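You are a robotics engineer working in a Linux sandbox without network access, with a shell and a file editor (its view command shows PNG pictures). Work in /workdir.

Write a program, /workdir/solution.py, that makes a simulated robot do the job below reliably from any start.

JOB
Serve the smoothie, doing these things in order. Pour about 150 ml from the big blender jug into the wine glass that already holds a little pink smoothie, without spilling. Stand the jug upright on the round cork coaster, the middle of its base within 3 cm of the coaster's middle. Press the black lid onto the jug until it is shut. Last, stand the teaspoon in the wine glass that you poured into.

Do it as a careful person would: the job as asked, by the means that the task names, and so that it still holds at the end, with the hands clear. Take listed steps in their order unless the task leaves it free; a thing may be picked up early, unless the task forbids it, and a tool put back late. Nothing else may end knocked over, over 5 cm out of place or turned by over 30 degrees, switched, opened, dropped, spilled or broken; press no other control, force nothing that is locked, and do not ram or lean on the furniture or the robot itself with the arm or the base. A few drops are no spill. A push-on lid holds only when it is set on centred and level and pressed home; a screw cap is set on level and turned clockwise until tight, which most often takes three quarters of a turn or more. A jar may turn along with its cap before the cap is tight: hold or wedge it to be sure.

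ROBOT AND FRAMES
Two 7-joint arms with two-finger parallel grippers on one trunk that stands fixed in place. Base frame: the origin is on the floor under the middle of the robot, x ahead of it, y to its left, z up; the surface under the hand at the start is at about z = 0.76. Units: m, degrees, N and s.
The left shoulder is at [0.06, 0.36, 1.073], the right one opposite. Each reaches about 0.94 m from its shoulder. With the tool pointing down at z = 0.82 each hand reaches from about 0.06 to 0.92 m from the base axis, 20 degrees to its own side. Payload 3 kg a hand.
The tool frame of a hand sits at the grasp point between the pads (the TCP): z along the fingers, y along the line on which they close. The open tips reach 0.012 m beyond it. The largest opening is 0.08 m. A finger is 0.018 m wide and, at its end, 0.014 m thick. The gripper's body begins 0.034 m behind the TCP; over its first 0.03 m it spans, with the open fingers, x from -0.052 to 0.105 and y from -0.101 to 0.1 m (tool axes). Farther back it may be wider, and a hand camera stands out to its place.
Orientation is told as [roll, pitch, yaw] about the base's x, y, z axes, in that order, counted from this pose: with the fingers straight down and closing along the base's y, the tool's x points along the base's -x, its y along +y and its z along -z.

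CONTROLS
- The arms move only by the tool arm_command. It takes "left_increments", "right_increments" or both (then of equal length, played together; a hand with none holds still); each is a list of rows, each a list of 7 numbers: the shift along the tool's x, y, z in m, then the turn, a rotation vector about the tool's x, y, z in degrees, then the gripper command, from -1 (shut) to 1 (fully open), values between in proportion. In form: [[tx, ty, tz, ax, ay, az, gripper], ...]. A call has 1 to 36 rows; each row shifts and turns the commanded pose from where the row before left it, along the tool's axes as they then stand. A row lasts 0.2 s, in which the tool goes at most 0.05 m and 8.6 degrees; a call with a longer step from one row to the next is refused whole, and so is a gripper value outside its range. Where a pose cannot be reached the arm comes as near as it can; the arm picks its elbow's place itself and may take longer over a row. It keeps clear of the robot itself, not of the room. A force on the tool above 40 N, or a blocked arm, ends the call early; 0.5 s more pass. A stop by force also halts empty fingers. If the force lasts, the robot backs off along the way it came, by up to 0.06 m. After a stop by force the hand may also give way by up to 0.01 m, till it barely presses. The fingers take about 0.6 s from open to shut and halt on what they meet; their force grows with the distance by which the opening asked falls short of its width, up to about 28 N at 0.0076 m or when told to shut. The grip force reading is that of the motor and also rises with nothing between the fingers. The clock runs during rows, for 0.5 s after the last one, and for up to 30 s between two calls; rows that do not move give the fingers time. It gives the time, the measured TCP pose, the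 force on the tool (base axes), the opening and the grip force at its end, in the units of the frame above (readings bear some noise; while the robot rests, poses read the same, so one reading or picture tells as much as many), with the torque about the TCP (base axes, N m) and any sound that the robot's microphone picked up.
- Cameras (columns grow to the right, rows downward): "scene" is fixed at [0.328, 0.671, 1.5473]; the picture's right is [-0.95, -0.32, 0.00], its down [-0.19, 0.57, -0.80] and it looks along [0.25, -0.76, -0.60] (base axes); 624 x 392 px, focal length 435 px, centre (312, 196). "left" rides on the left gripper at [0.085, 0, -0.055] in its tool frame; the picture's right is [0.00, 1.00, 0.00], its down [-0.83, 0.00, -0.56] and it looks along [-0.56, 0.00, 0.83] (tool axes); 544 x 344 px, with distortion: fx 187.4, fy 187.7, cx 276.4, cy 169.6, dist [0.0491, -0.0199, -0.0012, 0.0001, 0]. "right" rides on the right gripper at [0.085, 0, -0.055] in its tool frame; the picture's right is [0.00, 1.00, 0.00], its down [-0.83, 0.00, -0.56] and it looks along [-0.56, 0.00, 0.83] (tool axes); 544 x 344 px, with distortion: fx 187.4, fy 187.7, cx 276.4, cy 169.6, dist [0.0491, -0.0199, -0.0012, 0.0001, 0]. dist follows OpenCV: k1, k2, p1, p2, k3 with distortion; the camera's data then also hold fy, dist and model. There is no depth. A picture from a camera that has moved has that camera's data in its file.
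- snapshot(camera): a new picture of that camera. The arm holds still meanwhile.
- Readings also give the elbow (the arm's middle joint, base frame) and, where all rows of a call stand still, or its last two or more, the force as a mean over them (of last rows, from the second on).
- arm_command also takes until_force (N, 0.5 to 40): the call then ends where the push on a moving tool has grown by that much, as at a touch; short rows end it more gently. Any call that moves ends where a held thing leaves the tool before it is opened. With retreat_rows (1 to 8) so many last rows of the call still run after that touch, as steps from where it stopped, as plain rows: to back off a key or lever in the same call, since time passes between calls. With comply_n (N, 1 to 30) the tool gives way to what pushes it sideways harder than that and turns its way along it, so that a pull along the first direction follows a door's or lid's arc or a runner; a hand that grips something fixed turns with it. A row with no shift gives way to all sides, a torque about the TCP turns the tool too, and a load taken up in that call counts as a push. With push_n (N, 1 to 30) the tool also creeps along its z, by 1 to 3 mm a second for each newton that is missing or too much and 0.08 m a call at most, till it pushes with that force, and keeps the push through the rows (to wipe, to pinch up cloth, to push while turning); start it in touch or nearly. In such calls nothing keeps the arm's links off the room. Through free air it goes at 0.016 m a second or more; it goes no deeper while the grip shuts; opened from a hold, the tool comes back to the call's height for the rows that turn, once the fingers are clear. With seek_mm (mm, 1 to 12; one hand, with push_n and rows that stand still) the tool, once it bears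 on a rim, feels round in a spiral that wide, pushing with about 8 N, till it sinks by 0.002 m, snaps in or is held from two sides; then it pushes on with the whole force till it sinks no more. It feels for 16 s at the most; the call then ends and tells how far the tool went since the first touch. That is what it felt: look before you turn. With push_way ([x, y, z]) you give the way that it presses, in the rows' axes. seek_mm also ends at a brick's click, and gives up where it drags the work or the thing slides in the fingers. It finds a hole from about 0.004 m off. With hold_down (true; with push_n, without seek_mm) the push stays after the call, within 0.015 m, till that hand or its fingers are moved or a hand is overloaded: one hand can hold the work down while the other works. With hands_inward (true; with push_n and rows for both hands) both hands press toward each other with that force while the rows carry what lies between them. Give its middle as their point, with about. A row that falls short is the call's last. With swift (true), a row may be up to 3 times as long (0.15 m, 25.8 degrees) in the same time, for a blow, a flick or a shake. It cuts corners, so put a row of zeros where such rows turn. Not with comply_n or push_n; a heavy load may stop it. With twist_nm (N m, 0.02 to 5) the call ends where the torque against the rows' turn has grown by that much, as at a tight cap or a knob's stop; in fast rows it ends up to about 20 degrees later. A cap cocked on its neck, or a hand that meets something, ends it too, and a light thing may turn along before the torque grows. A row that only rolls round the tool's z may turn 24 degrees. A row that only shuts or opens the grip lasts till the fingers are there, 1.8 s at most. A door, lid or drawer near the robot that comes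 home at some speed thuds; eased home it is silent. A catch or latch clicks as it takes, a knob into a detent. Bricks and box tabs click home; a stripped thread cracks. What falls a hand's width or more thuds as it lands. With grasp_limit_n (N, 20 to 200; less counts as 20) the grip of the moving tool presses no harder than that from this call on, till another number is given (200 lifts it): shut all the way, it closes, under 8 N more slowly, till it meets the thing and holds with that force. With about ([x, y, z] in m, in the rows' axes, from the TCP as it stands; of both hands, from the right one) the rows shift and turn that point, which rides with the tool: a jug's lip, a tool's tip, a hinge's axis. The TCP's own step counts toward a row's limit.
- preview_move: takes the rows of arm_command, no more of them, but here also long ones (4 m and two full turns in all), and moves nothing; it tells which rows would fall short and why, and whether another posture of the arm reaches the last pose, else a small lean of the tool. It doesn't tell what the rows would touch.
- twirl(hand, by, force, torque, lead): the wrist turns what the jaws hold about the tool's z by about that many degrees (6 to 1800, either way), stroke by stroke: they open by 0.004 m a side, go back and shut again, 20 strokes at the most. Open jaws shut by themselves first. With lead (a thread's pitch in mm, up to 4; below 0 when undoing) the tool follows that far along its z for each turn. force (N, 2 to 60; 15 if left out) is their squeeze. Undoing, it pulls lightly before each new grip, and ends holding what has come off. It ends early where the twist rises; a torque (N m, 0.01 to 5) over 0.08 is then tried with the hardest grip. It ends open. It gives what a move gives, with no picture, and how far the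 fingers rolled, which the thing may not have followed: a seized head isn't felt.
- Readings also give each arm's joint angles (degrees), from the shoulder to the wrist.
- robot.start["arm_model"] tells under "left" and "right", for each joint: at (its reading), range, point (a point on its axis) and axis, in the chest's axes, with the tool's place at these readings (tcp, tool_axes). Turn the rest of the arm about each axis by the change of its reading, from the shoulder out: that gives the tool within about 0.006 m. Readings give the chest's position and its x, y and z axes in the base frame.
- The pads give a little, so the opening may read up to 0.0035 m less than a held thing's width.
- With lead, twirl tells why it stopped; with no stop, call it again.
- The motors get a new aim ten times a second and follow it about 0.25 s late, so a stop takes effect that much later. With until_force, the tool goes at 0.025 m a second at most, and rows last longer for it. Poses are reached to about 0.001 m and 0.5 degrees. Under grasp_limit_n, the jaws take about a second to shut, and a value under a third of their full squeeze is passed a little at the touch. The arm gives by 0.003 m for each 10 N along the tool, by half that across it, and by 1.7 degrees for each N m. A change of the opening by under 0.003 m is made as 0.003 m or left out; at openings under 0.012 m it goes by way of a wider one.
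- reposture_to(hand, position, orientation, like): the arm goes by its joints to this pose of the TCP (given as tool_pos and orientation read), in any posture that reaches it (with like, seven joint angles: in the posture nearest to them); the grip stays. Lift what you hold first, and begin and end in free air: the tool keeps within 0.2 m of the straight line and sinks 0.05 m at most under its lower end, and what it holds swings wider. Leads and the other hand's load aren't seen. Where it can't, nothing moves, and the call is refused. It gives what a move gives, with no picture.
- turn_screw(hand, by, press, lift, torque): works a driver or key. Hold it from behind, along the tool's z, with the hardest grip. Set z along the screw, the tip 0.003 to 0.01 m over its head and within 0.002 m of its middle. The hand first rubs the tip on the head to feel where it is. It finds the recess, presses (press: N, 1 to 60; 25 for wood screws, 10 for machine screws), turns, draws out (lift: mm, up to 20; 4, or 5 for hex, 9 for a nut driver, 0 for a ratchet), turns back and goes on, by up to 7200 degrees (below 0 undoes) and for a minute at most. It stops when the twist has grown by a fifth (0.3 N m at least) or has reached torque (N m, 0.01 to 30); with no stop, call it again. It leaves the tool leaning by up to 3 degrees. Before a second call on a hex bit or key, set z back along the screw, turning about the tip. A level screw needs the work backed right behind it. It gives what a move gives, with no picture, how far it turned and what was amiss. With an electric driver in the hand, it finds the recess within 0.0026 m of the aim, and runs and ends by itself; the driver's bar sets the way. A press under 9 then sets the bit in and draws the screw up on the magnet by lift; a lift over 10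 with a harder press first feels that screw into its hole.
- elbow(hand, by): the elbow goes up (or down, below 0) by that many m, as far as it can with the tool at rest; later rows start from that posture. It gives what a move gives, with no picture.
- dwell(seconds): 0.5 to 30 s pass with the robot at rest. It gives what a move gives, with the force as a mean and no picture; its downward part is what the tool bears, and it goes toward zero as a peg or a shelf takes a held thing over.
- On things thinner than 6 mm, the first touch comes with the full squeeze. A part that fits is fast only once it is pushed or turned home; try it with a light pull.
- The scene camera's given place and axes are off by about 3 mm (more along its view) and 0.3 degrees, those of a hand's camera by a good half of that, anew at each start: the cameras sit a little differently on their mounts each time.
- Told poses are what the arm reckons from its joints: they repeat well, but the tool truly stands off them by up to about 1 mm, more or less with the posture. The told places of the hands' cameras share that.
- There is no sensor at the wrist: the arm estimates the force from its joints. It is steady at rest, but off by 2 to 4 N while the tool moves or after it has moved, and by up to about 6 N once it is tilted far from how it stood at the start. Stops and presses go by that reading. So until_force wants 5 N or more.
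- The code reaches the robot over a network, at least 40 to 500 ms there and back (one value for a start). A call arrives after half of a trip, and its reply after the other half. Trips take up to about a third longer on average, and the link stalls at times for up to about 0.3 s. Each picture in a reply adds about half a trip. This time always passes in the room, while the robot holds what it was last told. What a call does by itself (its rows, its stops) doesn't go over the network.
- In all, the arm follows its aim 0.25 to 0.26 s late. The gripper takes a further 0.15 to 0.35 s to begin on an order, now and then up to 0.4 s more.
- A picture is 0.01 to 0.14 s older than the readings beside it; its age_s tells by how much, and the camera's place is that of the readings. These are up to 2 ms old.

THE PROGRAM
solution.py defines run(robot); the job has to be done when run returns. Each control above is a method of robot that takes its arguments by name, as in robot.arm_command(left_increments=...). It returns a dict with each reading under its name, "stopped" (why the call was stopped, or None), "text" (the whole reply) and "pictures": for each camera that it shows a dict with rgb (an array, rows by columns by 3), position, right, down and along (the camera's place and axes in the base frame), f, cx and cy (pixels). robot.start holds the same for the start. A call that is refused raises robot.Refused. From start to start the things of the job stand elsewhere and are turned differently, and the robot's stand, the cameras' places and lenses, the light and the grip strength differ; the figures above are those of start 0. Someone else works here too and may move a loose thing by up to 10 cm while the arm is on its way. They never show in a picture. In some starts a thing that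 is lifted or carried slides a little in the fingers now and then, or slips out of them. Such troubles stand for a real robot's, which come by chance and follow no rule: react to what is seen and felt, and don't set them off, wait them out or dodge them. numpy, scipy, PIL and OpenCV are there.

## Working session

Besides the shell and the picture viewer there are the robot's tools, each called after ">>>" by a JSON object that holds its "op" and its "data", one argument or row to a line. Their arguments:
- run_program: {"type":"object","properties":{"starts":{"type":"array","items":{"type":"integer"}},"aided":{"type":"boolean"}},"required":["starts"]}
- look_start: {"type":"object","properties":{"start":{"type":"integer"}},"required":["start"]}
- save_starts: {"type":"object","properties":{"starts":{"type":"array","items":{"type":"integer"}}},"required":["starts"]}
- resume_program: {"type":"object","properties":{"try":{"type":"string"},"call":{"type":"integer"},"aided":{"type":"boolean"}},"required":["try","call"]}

Start 0 reads:
time: 0.0
left_tool_pos: [0.5573, 0.1703, 1.2512]
left_orientation: [0.0, 0.0, 0.0]
left_contact_force: [0.0, 0.0, 0.0]
left_moment: [0.0, 0.0, 0.0]
left_gripper_width: 0.0799
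left_gripper_force: 0.1
left_joint angles: [15.5, -4.7, 5.1, 97.5, 0.4, 87.2, 20.5]
left_elbow: [0.1121, 0.338, 1.3951]
right_tool_pos: [0.5262, -0.202, 1.242]
right_orientation: [-0.1, 0.0, 0.0]
right_contact_force: [0.0, 0.0, 0.0]
right_moment: [0.0, 0.0, 0.0]
right_gripper_width: 0.0799
right_gripper_force: 0.1
right_joint angles: [10.2, -12.2, 7.5, 106.9, 1.5, 85.2, 17.5]
right_elbow: [0.0714, -0.347, 1.399]
chest position: [-0.0, 0.0, 1.0729]
chest axes: [[1.0, -0.0002, 0.0], [0.0002, 1.0, 0.0], [0.0, 0.0, 1.0]]
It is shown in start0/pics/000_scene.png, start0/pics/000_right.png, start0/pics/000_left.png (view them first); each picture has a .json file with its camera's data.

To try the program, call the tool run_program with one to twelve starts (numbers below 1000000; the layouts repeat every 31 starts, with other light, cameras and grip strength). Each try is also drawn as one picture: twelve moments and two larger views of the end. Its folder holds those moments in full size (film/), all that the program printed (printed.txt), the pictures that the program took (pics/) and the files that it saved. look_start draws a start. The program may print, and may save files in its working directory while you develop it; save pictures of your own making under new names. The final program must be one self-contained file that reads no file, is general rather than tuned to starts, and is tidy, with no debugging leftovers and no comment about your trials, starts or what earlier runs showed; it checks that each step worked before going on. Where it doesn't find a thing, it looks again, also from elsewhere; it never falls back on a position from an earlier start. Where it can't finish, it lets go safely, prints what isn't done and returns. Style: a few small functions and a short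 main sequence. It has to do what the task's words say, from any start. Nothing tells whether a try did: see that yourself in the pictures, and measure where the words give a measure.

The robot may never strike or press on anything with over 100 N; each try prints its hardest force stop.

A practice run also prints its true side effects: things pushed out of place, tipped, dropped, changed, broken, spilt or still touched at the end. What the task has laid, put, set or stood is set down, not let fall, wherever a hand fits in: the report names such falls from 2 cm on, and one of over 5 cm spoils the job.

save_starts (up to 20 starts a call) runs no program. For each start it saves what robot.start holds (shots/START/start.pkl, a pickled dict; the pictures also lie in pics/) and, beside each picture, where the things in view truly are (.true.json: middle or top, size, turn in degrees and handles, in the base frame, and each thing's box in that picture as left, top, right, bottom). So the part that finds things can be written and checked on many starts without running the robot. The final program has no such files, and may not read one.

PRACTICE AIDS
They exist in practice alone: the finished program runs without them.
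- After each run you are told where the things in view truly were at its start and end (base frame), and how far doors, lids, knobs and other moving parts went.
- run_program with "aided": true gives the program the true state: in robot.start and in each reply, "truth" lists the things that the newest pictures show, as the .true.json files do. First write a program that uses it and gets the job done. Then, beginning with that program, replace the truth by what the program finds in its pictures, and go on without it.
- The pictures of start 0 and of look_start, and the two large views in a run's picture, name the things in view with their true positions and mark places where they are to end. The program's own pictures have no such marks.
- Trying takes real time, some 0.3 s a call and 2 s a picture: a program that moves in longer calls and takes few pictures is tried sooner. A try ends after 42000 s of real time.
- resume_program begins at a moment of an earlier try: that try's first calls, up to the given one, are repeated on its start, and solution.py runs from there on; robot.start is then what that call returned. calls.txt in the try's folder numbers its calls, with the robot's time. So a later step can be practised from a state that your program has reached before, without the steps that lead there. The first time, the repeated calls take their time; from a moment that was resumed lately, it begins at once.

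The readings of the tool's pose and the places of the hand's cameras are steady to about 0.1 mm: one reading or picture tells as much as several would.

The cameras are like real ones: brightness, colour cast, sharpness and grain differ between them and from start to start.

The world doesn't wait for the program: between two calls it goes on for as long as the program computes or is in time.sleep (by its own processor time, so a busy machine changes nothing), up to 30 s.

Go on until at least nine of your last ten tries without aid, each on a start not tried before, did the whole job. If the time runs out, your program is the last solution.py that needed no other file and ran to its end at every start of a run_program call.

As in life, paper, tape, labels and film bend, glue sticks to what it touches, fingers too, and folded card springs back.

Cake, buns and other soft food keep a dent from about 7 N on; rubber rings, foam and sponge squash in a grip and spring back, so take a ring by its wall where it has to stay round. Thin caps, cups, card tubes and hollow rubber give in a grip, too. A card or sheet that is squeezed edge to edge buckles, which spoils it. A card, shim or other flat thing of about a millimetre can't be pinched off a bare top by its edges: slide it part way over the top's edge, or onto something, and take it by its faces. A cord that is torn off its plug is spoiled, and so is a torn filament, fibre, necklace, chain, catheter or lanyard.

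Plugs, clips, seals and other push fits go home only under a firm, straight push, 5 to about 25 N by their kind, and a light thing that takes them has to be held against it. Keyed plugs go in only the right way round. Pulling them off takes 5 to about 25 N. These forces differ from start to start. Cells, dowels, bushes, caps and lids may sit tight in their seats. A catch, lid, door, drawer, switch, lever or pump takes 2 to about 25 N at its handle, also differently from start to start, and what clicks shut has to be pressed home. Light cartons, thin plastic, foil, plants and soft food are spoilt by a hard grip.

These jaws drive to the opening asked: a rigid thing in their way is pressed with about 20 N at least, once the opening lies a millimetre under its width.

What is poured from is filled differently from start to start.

```bash
cd /workdir; ls -laR . | head -50; cat start0/pics/*.json; nproc; python3 -c "import sys,cv2,scipy,numpy; print(sys.version, cv2.__version__, scipy.__version__, numpy.__version__)"
```

```text
.:
total 16
drwxr-xr-x  4 agent agent 4096 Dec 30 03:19 .
drwxr-xr-x 22 root  root  4096 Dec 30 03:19 ..
drwxr-xr-x  2 agent agent 4096 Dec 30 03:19 pics
drwxr-xr-x  3 agent agent 4096 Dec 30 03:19 start0

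./pics:
total 8
drwxr-xr-x 2 agent agent 4096 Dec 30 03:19 .
drwxr-xr-x 4 agent agent 4096 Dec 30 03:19 ..

./start0:
total 12
drwxr-xr-x 3 agent agent 4096 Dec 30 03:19 .
drwxr-xr-x 4 agent agent 4096 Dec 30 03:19 ..
drwxr-xr-x 2 agent agent 4096 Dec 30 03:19 pics

./start0/pics:
total 956
drwxr-xr-x 2 agent agent   4096 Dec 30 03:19 .
drwxr-xr-x 3 agent agent   4096 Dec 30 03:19 ..
-rw-r--r-- 1 agent agent    269 Jan  1  1970 000_left.json
-rw-r--r-- 1 agent agent 296588 Jan  1  1970 000_left.png
-rw-r--r-- 1 agent agent    277 Jan  1  1970 000_right.json
-rw-r--r-- 1 agent agent 282185 Jan  1  1970 000_right.png
-rw-r--r-- 1 agent agent    197 Jan  1  1970 000_scene.json
-rw-r--r-- 1 agent agent 373299 Jan  1  1970 000_scene.png
{"position": [0.471, 0.1703, 1.3058], "right": [0.0008, 1.0, 0.0006], "down": [0.8275, -0.001, 0.5614], "along": [0.5614, 0.0, -0.8275], "f": 187.4, "cx": 276.4, "cy": 169.6, "fy": 187.7, "dist": [0.0491, -0.0199, -0.0012, 0.0001, 0], "model": "radial", "age_s": 0.019}{"position": [0.4409, -0.2017, 1.2981], "right": [0.0007, 1.0, -0.0002], "down": [0.8271, -0.0004, 0.5621], "along": [0.5621, -0.0005, -0.8271], "f": 187.4, "cx": 276.4, "cy": 169.6, "fy": 187.7, "dist": [0.0491, -0.0199, -0.0012, 0.0001, 0], "model": "radial", "age_s": 0.025}{"position": [0.328, 0.671, 1.5473], "right": [-0.9486, -0.3164, 0.0], "down": [-0.1904, 0.5708, -0.7987], "along": [0.2527, -0.7576, -0.6018], "f": 435.3, "cx": 312.0, "cy": 196.0, "age_s": 0.114}2
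3.13.15 (main, Aug  5 2026, 12:25:43) [GCC 15.3.0] 4.12.0 1.16.1 2.3.5
```

View /workdir/start0/pics/000_scene.png

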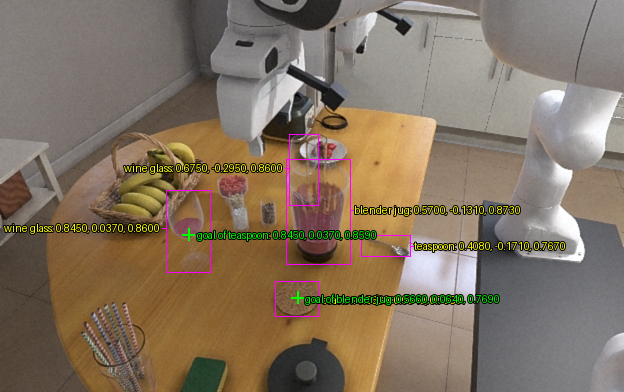

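View /workdir/start0/pics/000_left.png

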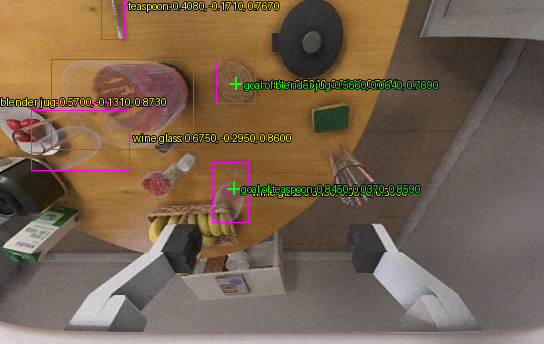

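View /workdir/start0/pics/000_right.png

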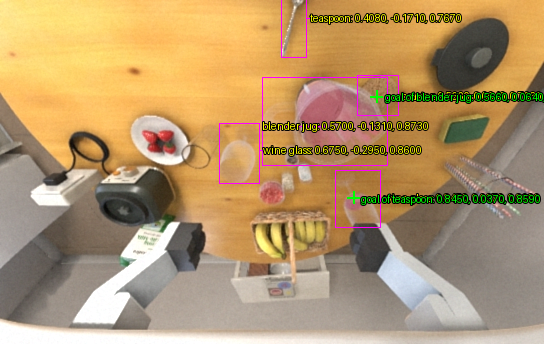

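>>> {"op": "save_starts", "data": {
  "starts": [0,1,2,3,4,5,6,7,8,9,10,11,12,13,14,15,16,17,18,19]
}}

```text
shots/0: start.pkl, pics/000_scene.true.json, pics/000_right.true.json, pics/000_left.true.json
shots/1: start.pkl, pics/000_scene.true.json, pics/000_right.true.json, pics/000_left.true.json
shots/2: start.pkl, pics/000_scene.true.json, pics/000_right.true.json, pics/000_left.true.json
shots/3: start.pkl, pics/000_scene.true.json, pics/000_right.true.json, pics/000_left.true.json
shots/4: start.pkl, pics/000_scene.true.json, pics/000_right.true.json, pics/000_left.true.json
shots/5: start.pkl, pics/000_scene.true.json, pics/000_right.true.json, pics/000_left.true.json
shots/6: start.pkl, pics/000_scene.true.json, pics/000_right.true.json, pics/000_left.true.json
shots/7: start.pkl, pics/000_scene.true.json, pics/000_right.true.json, pics/000_left.true.json
shots/8: start.pkl, pics/000_scene.true.json, pics/000_right.true.json, pics/000_left.true.json
shots/9: start.pkl, pics/000_scene.true.json, pics/000_right.true.json, pics/000_left.true.json
shots/10: start.pkl, pics/000_scene.true.json, pics/000_right.true.json, pics/000_left.true.json
shots/11: start.pkl, pics/000_scene.true.json, pics/000_right.true.json, pics/000_left.true.json
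shots/12: start.pkl, pics/000_scene.true.json, pics/000_right.true.json, pics/000_left.true.json
shots/13: start.pkl, pics/000_scene.true.json, pics/000_right.true.json, pics/000_left.true.json
shots/14: start.pkl, pics/000_scene.true.json, pics/000_right.true.json, pics/000_left.true.json
shots/15: start.pkl, pics/000_scene.true.json, pics/000_right.true.json, pics/000_left.true.json
shots/16: start.pkl, pics/000_scene.true.json, pics/000_right.true.json, pics/000_left.true.json
shots/17: start.pkl, pics/000_scene.true.json, pics/000_right.true.json, pics/000_left.true.json
shots/18: start.pkl, pics/000_scene.true.json, pics/000_right.true.json, pics/000_left.true.json
shots/19: start.pkl, pics/000_scene.true.json, pics/000_right.true.json, pics/000_left.true.json
```

```bash
cd /workdir; ls -R shots/0; cat shots/0/pics/*.true.json; python3 -c "
import pickle
d=pickle.load(open('shots/0/start.pkl','rb'))
for k,v in d.items():
    if k=='pictures':
        for c,p in v.items(): print(c,{a:(b if a!='rgb' else b.shape) for a,b in p.items()})
    else: print(k,v)
"; free -g; pip list 2>/dev/null
```

```text
shots/0:
pics
start.pkl

shots/0/pics:
000_left.json
000_left.png
000_left.true.json
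000_right.json
000_right.png
000_right.true.json
000_scene.json
000_scene.png
000_scene.true.json
{"time_s": 0.0, "things": [{"name": "blender jug", "centre": [0.57, -0.131, 0.873], "size": [0.205, 0.143, 0.225], "yaw": 90.0, "tilt": 0, "foot_top_z": [0.76, 0.985], "handles": [[0.57, -0.219, 0.915]], "box": [51, 59, 193, 149]}, {"name": "wine glass", "centre": [0.845, 0.037, 0.86], "size": [0.077, 0.077, 0.2], "yaw": 122.0, "tilt": 0, "foot_top_z": [0.76, 0.959], "box": [212, 162, 248, 222]}, {"name": "coaster", "centre": [0.566, 0.064, 0.763], "size": [0.1, 0.1, 0.006], "yaw": -50.0, "tilt": 0, "foot_top_z": [0.76, 0.766], "box": [216, 61, 255, 103]}, {"name": "teaspoon", "centre": [0.408, -0.171, 0.767], "size": [0.14, 0.029, 0.014], "yaw": 164.0, "tilt": 0, "foot_top_z": [0.76, 0.774], "handles": [[0.427, -0.176, 0.767]], "box": [101, -39, 124, 39]}, {"name": "wine glass", "centre": [0.675, -0.295, 0.86], "size": [0.077, 0.077, 0.2], "yaw": -90.0, "tilt": 0, "foot_top_z": [0.76, 0.959], "box": [31, 110, 129, 170]}]}{"time_s": 0.0, "things": [{"name": "blender jug", "centre": [0.57, -0.131, 0.873], "size": [0.205, 0.143, 0.225], "yaw": 90.0, "tilt": 0, "foot_top_z": [0.76, 0.985], "handles": [[0.57, -0.219, 0.915]], "box": [262, 77, 387, 165]}, {"name": "wine glass", "centre": [0.845, 0.037, 0.86], "size": [0.077, 0.077, 0.2], "yaw": 122.0, "tilt": 0, "foot_top_z": [0.76, 0.959], "box": [335, 170, 380, 227]}, {"name": "coaster", "centre": [0.566, 0.064, 0.763], "size": [0.1, 0.1, 0.006], "yaw": -50.0, "tilt": 0, "foot_top_z": [0.76, 0.766], "box": [357, 75, 398, 115]}, {"name": "teaspoon", "centre": [0.408, -0.171, 0.767], "size": [0.14, 0.029, 0.014], "yaw": 164.0, "tilt": 0, "foot_top_z": [0.76, 0.774], "handles": [[0.427, -0.176, 0.767]], "box": [281, -25, 306, 57]},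 {"name": "wine glass", "centre": [0.675, -0.295, 0.86], "size": [0.077, 0.077, 0.2], "yaw": -90.0, "tilt": 0, "foot_top_z": [0.76, 0.959], "box": [219, 123, 259, 183]}]}{"time_s": 0.0, "things": [{"name": "blender jug", "centre": [0.57, -0.131, 0.873], "size": [0.205, 0.143, 0.225], "yaw": 90.0, "tilt": 0, "foot_top_z": [0.76, 0.985], "handles": [[0.57, -0.219, 0.915]], "box": [286, 159, 350, 264]}, {"name": "wine glass", "centre": [0.845, 0.037, 0.86], "size": [0.077, 0.077, 0.2], "yaw": 122.0, "tilt": 0, "foot_top_z": [0.76, 0.959], "box": [166, 190, 210, 272]}, {"name": "coaster", "centre": [0.566, 0.064, 0.763], "size": [0.1, 0.1, 0.006], "yaw": -50.0, "tilt": 0, "foot_top_z": [0.76, 0.766], "box": [275, 281, 318, 316]}, {"name": "teaspoon", "centre": [0.408, -0.171, 0.767], "size": [0.14, 0.029, 0.014], "yaw": 164.0, "tilt": 0, "foot_top_z": [0.76, 0.774], "handles": [[0.427, -0.176, 0.767]], "box": [361, 235, 410, 256]}, {"name": "wine glass", "centre": [0.675, -0.295, 0.86], "size": [0.077, 0.077, 0.2], "yaw": -90.0, "tilt": 0, "foot_top_z": [0.76, 0.959], "box": [289, 134, 318, 205]}]}stopped None
text time: 0.0
left_tool_pos: [0.5573, 0.1703, 1.2512]
left_orientation: [0.0, 0.0, 0.0]
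left_contact_force: [0.0, 0.0, 0.0]
left_moment: [0.0, 0.0, 0.0]
left_gripper_width: 0.0799
left_gripper_force: 0.1
left_joint angles: [15.5, -4.7, 5.1, 97.5, 0.4, 87.2, 20.5]
left_elbow: [0.1121, 0.338, 1.3951]
right_tool_pos: [0.5262, -0.202, 1.242]
right_orientation: [-0.1, 0.0, 0.0]
right_contact_force: [0.0, 0.0, 0.0]
right_moment: [0.0, 0.0, 0.0]
right_gripper_width: 0.0799
right_gripper_force: 0.1
right_joint angles: [10.2, -12.2, 7.5, 106.9, 1.5, 85.2, 17.5]
right_elbow: [0.0714, -0.347, 1.399]
chest position: [-0.0, 0.0, 1.0729]
chest axes: [[1.0, -0.0002, 0.0], [0.0002, 1.0, 0.0], [0.0, 0.0, 1.0]]
time 0.0
left_tool_pos [0.5573, 0.1703, 1.2512]
left_orientation [0.0, 0.0, 0.0]
left_contact_force [0.0, 0.0, 0.0]
left_moment [0.0, 0.0, 0.0]
left_gripper_width 0.0799
left_gripper_force 0.1
left_joint angles [15.5, -4.7, 5.1, 97.5, 0.4, 87.2, 20.5]
left_elbow [0.1121, 0.338, 1.3951]
right_tool_pos [0.5262, -0.202, 1.242]
right_orientation [-0.1, 0.0, 0.0]
right_contact_force [0.0, 0.0, 0.0]
right_moment [0.0, 0.0, 0.0]
right_gripper_width 0.0799
right_gripper_force 0.1
right_joint angles [10.2, -12.2, 7.5, 106.9, 1.5, 85.2, 17.5]
right_elbow [0.0714, -0.347, 1.399]
chest position [-0.0, 0.0, 1.0729]
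chest axes [[1.0, -0.0002, 0.0], [0.0002, 1.0, 0.0], [0.0, 0.0, 1.0]]
scene {'position': array([0.328 , 0.671 , 1.5473]), 'right': array([-0.9486, -0.3164,  0.    ]), 'down': array([-0.1904,  0.5708, -0.7987]), 'along': array([ 0.2527, -0.7576, -0.6018]), 'f': 435.3, 'cx': 312.0, 'cy': 196.0, 'age_s': 0.114, 'rgb': (392, 624, 3)}
right {'position': array([ 0.4409, -0.2017,  1.2981]), 'right': array([ 7.e-04,  1.e+00, -2.e-04]), 'down': array([ 8.271e-01, -4.000e-04,  5.621e-01]), 'along': array([ 5.621e-01, -5.000e-04, -8.271e-01]), 'f': 187.4, 'cx': 276.4, 'cy': 169.6, 'fy': 187.7, 'dist': array([ 0.0491, -0.0199, -0.0012,  0.0001,  0.    ]), 'model': 'radial', 'age_s': 0.025, 'rgb': (344, 544, 3)}
left {'position': array([0.471 , 0.1703, 1.3058]), 'right': array([8.e-04, 1.e+00, 6.e-04]), 'down': array([ 0.8275, -0.001 ,  0.5614]), 'along': array([ 0.5614,  0.    , -0.8275]), 'f': 187.4, 'cx': 276.4, 'cy': 169.6, 'fy': 187.7, 'dist': array([ 0.0491, -0.0199, -0.0012,  0.0001,  0.    ]), 'model': 'radial', 'age_s': 0.019, 'rgb': (344, 544, 3)}
arm_model {'left': {'at': [15.5, -4.69, 5.09, 97.49, 0.44, 87.18, 20.54], 'range': [[-164.0, 164.0], [-99.0, 99.0], [-164.0, 164.0], [6.0, 174.0], [-164.0, 164.0], [-33.0, 179.0], [-209.0, 119.0]], 'point': [[0.06, 0.36, 0.0], [0.06, 0.36, 0.0], [0.0351, 0.3669, 0.3149], [0.1121, 0.338, 0.3217], [0.4748, 0.2013, 0.3852], [0.4748, 0.2013, 0.3852], [0.5572, 0.1704, 0.2782]], 'axis': [[0.0, 0.0, -1.0], [0.2672, 0.9636, 0.0], [0.0787, -0.0218, -0.9967], [0.3514, 0.9362, 0.0073], [-0.9352, 0.3506, 0.0492], [0.351, 0.9364, -0.0004], [0.0001, 0.0003, 1.0]], 'slides': [False, False, False, False, False, False, False], 'tcp': [0.5572, 0.1704, 0.1782], 'tool_axes': [[-1.0, 0.0002, 0.0001], [0.0002, 1.0, -0.0003], [-0.0001, -0.0003, -1.0]]},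 'right': {'at': [10.24, -12.18, 7.5, 106.9, 1.5, 85.16, 17.45], 'range': [[-164.0, 164.0], [-99.0, 99.0], [-164.0, 164.0], [6.0, 174.0], [-164.0, 164.0], [-33.0, 179.0], [-209.0, 119.0]], 'point': [[0.06, -0.36, 0.0], [0.06, -0.36, 0.0], [-0.0056, -0.3718, 0.3089], [0.0712, -0.347, 0.3261], [0.4421, -0.2282, 0.3761], [0.4421, -0.2282, 0.3761], [0.5262, -0.2019, 0.2691]], 'axis': [[0.0, 0.0, 1.0], [-0.1777, 0.9841, 0.0], [-0.2076, -0.0375, 0.9775], [-0.3017, 0.953, -0.0275], [0.9507, 0.2985, -0.084], [-0.2997, 0.954, -0.0014], [0.0008, -0.0012, -1.0]], 'slides': [False, False, False, False, False, False, False], 'tcp': [0.5263, -0.202, 0.1691], 'tool_axes': [[-1.0, 0.0002, -0.0008], [0.0002, 1.0, -0.0012], [0.0008, -0.0012, -1.0]]}}
               total        used        free      shared  buff/cache   available
Mem:               3           0           3           0           0           3
Swap:              0           0           0
```

>>> {"op": "save_starts", "data": {
  "starts": [20,21,22,23,24,25,26,27,28,29,30,31,32,33,34,35,36,37,38,39]
}}

```text
shots/20: start.pkl, pics/000_scene.true.json, pics/000_right.true.json, pics/000_left.true.json
shots/21: start.pkl, pics/000_scene.true.json, pics/000_right.true.json, pics/000_left.true.json
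shots/22: start.pkl, pics/000_scene.true.json, pics/000_right.true.json, pics/000_left.true.json
shots/23: start.pkl, pics/000_scene.true.json, pics/000_right.true.json, pics/000_left.true.json
shots/24: start.pkl, pics/000_scene.true.json, pics/000_right.true.json, pics/000_left.true.json
shots/25: start.pkl, pics/000_scene.true.json, pics/000_right.true.json, pics/000_left.true.json
shots/26: start.pkl, pics/000_scene.true.json, pics/000_right.true.json, pics/000_left.true.json
shots/27: start.pkl, pics/000_scene.true.json, pics/000_right.true.json, pics/000_left.true.json
shots/28: start.pkl, pics/000_scene.true.json, pics/000_right.true.json, pics/000_left.true.json
shots/29: start.pkl, pics/000_scene.true.json, pics/000_right.true.json, pics/000_left.true.json
shots/30: start.pkl, pics/000_scene.true.json, pics/000_right.true.json, pics/000_left.true.json
shots/31: start.pkl, pics/000_scene.true.json, pics/000_right.true.json, pics/000_left.true.json
shots/32: start.pkl, pics/000_scene.true.json, pics/000_right.true.json, pics/000_left.true.json
shots/33: start.pkl, pics/000_scene.true.json, pics/000_right.true.json, pics/000_left.true.json
shots/34: start.pkl, pics/000_scene.true.json, pics/000_right.true.json, pics/000_left.true.json
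shots/35: start.pkl, pics/000_scene.true.json, pics/000_right.true.json, pics/000_left.true.json
shots/36: start.pkl, pics/000_scene.true.json, pics/000_right.true.json, pics/000_left.true.json
shots/37: start.pkl, pics/000_scene.true.json, pics/000_right.true.json, pics/000_left.true.json
shots/38: start.pkl, pics/000_scene.true.json, pics/000_right.true.json, pics/000_left.true.json
shots/39: start.pkl, pics/000_scene.true.json, pics/000_right.true.json, pics/000_left.true.json
```

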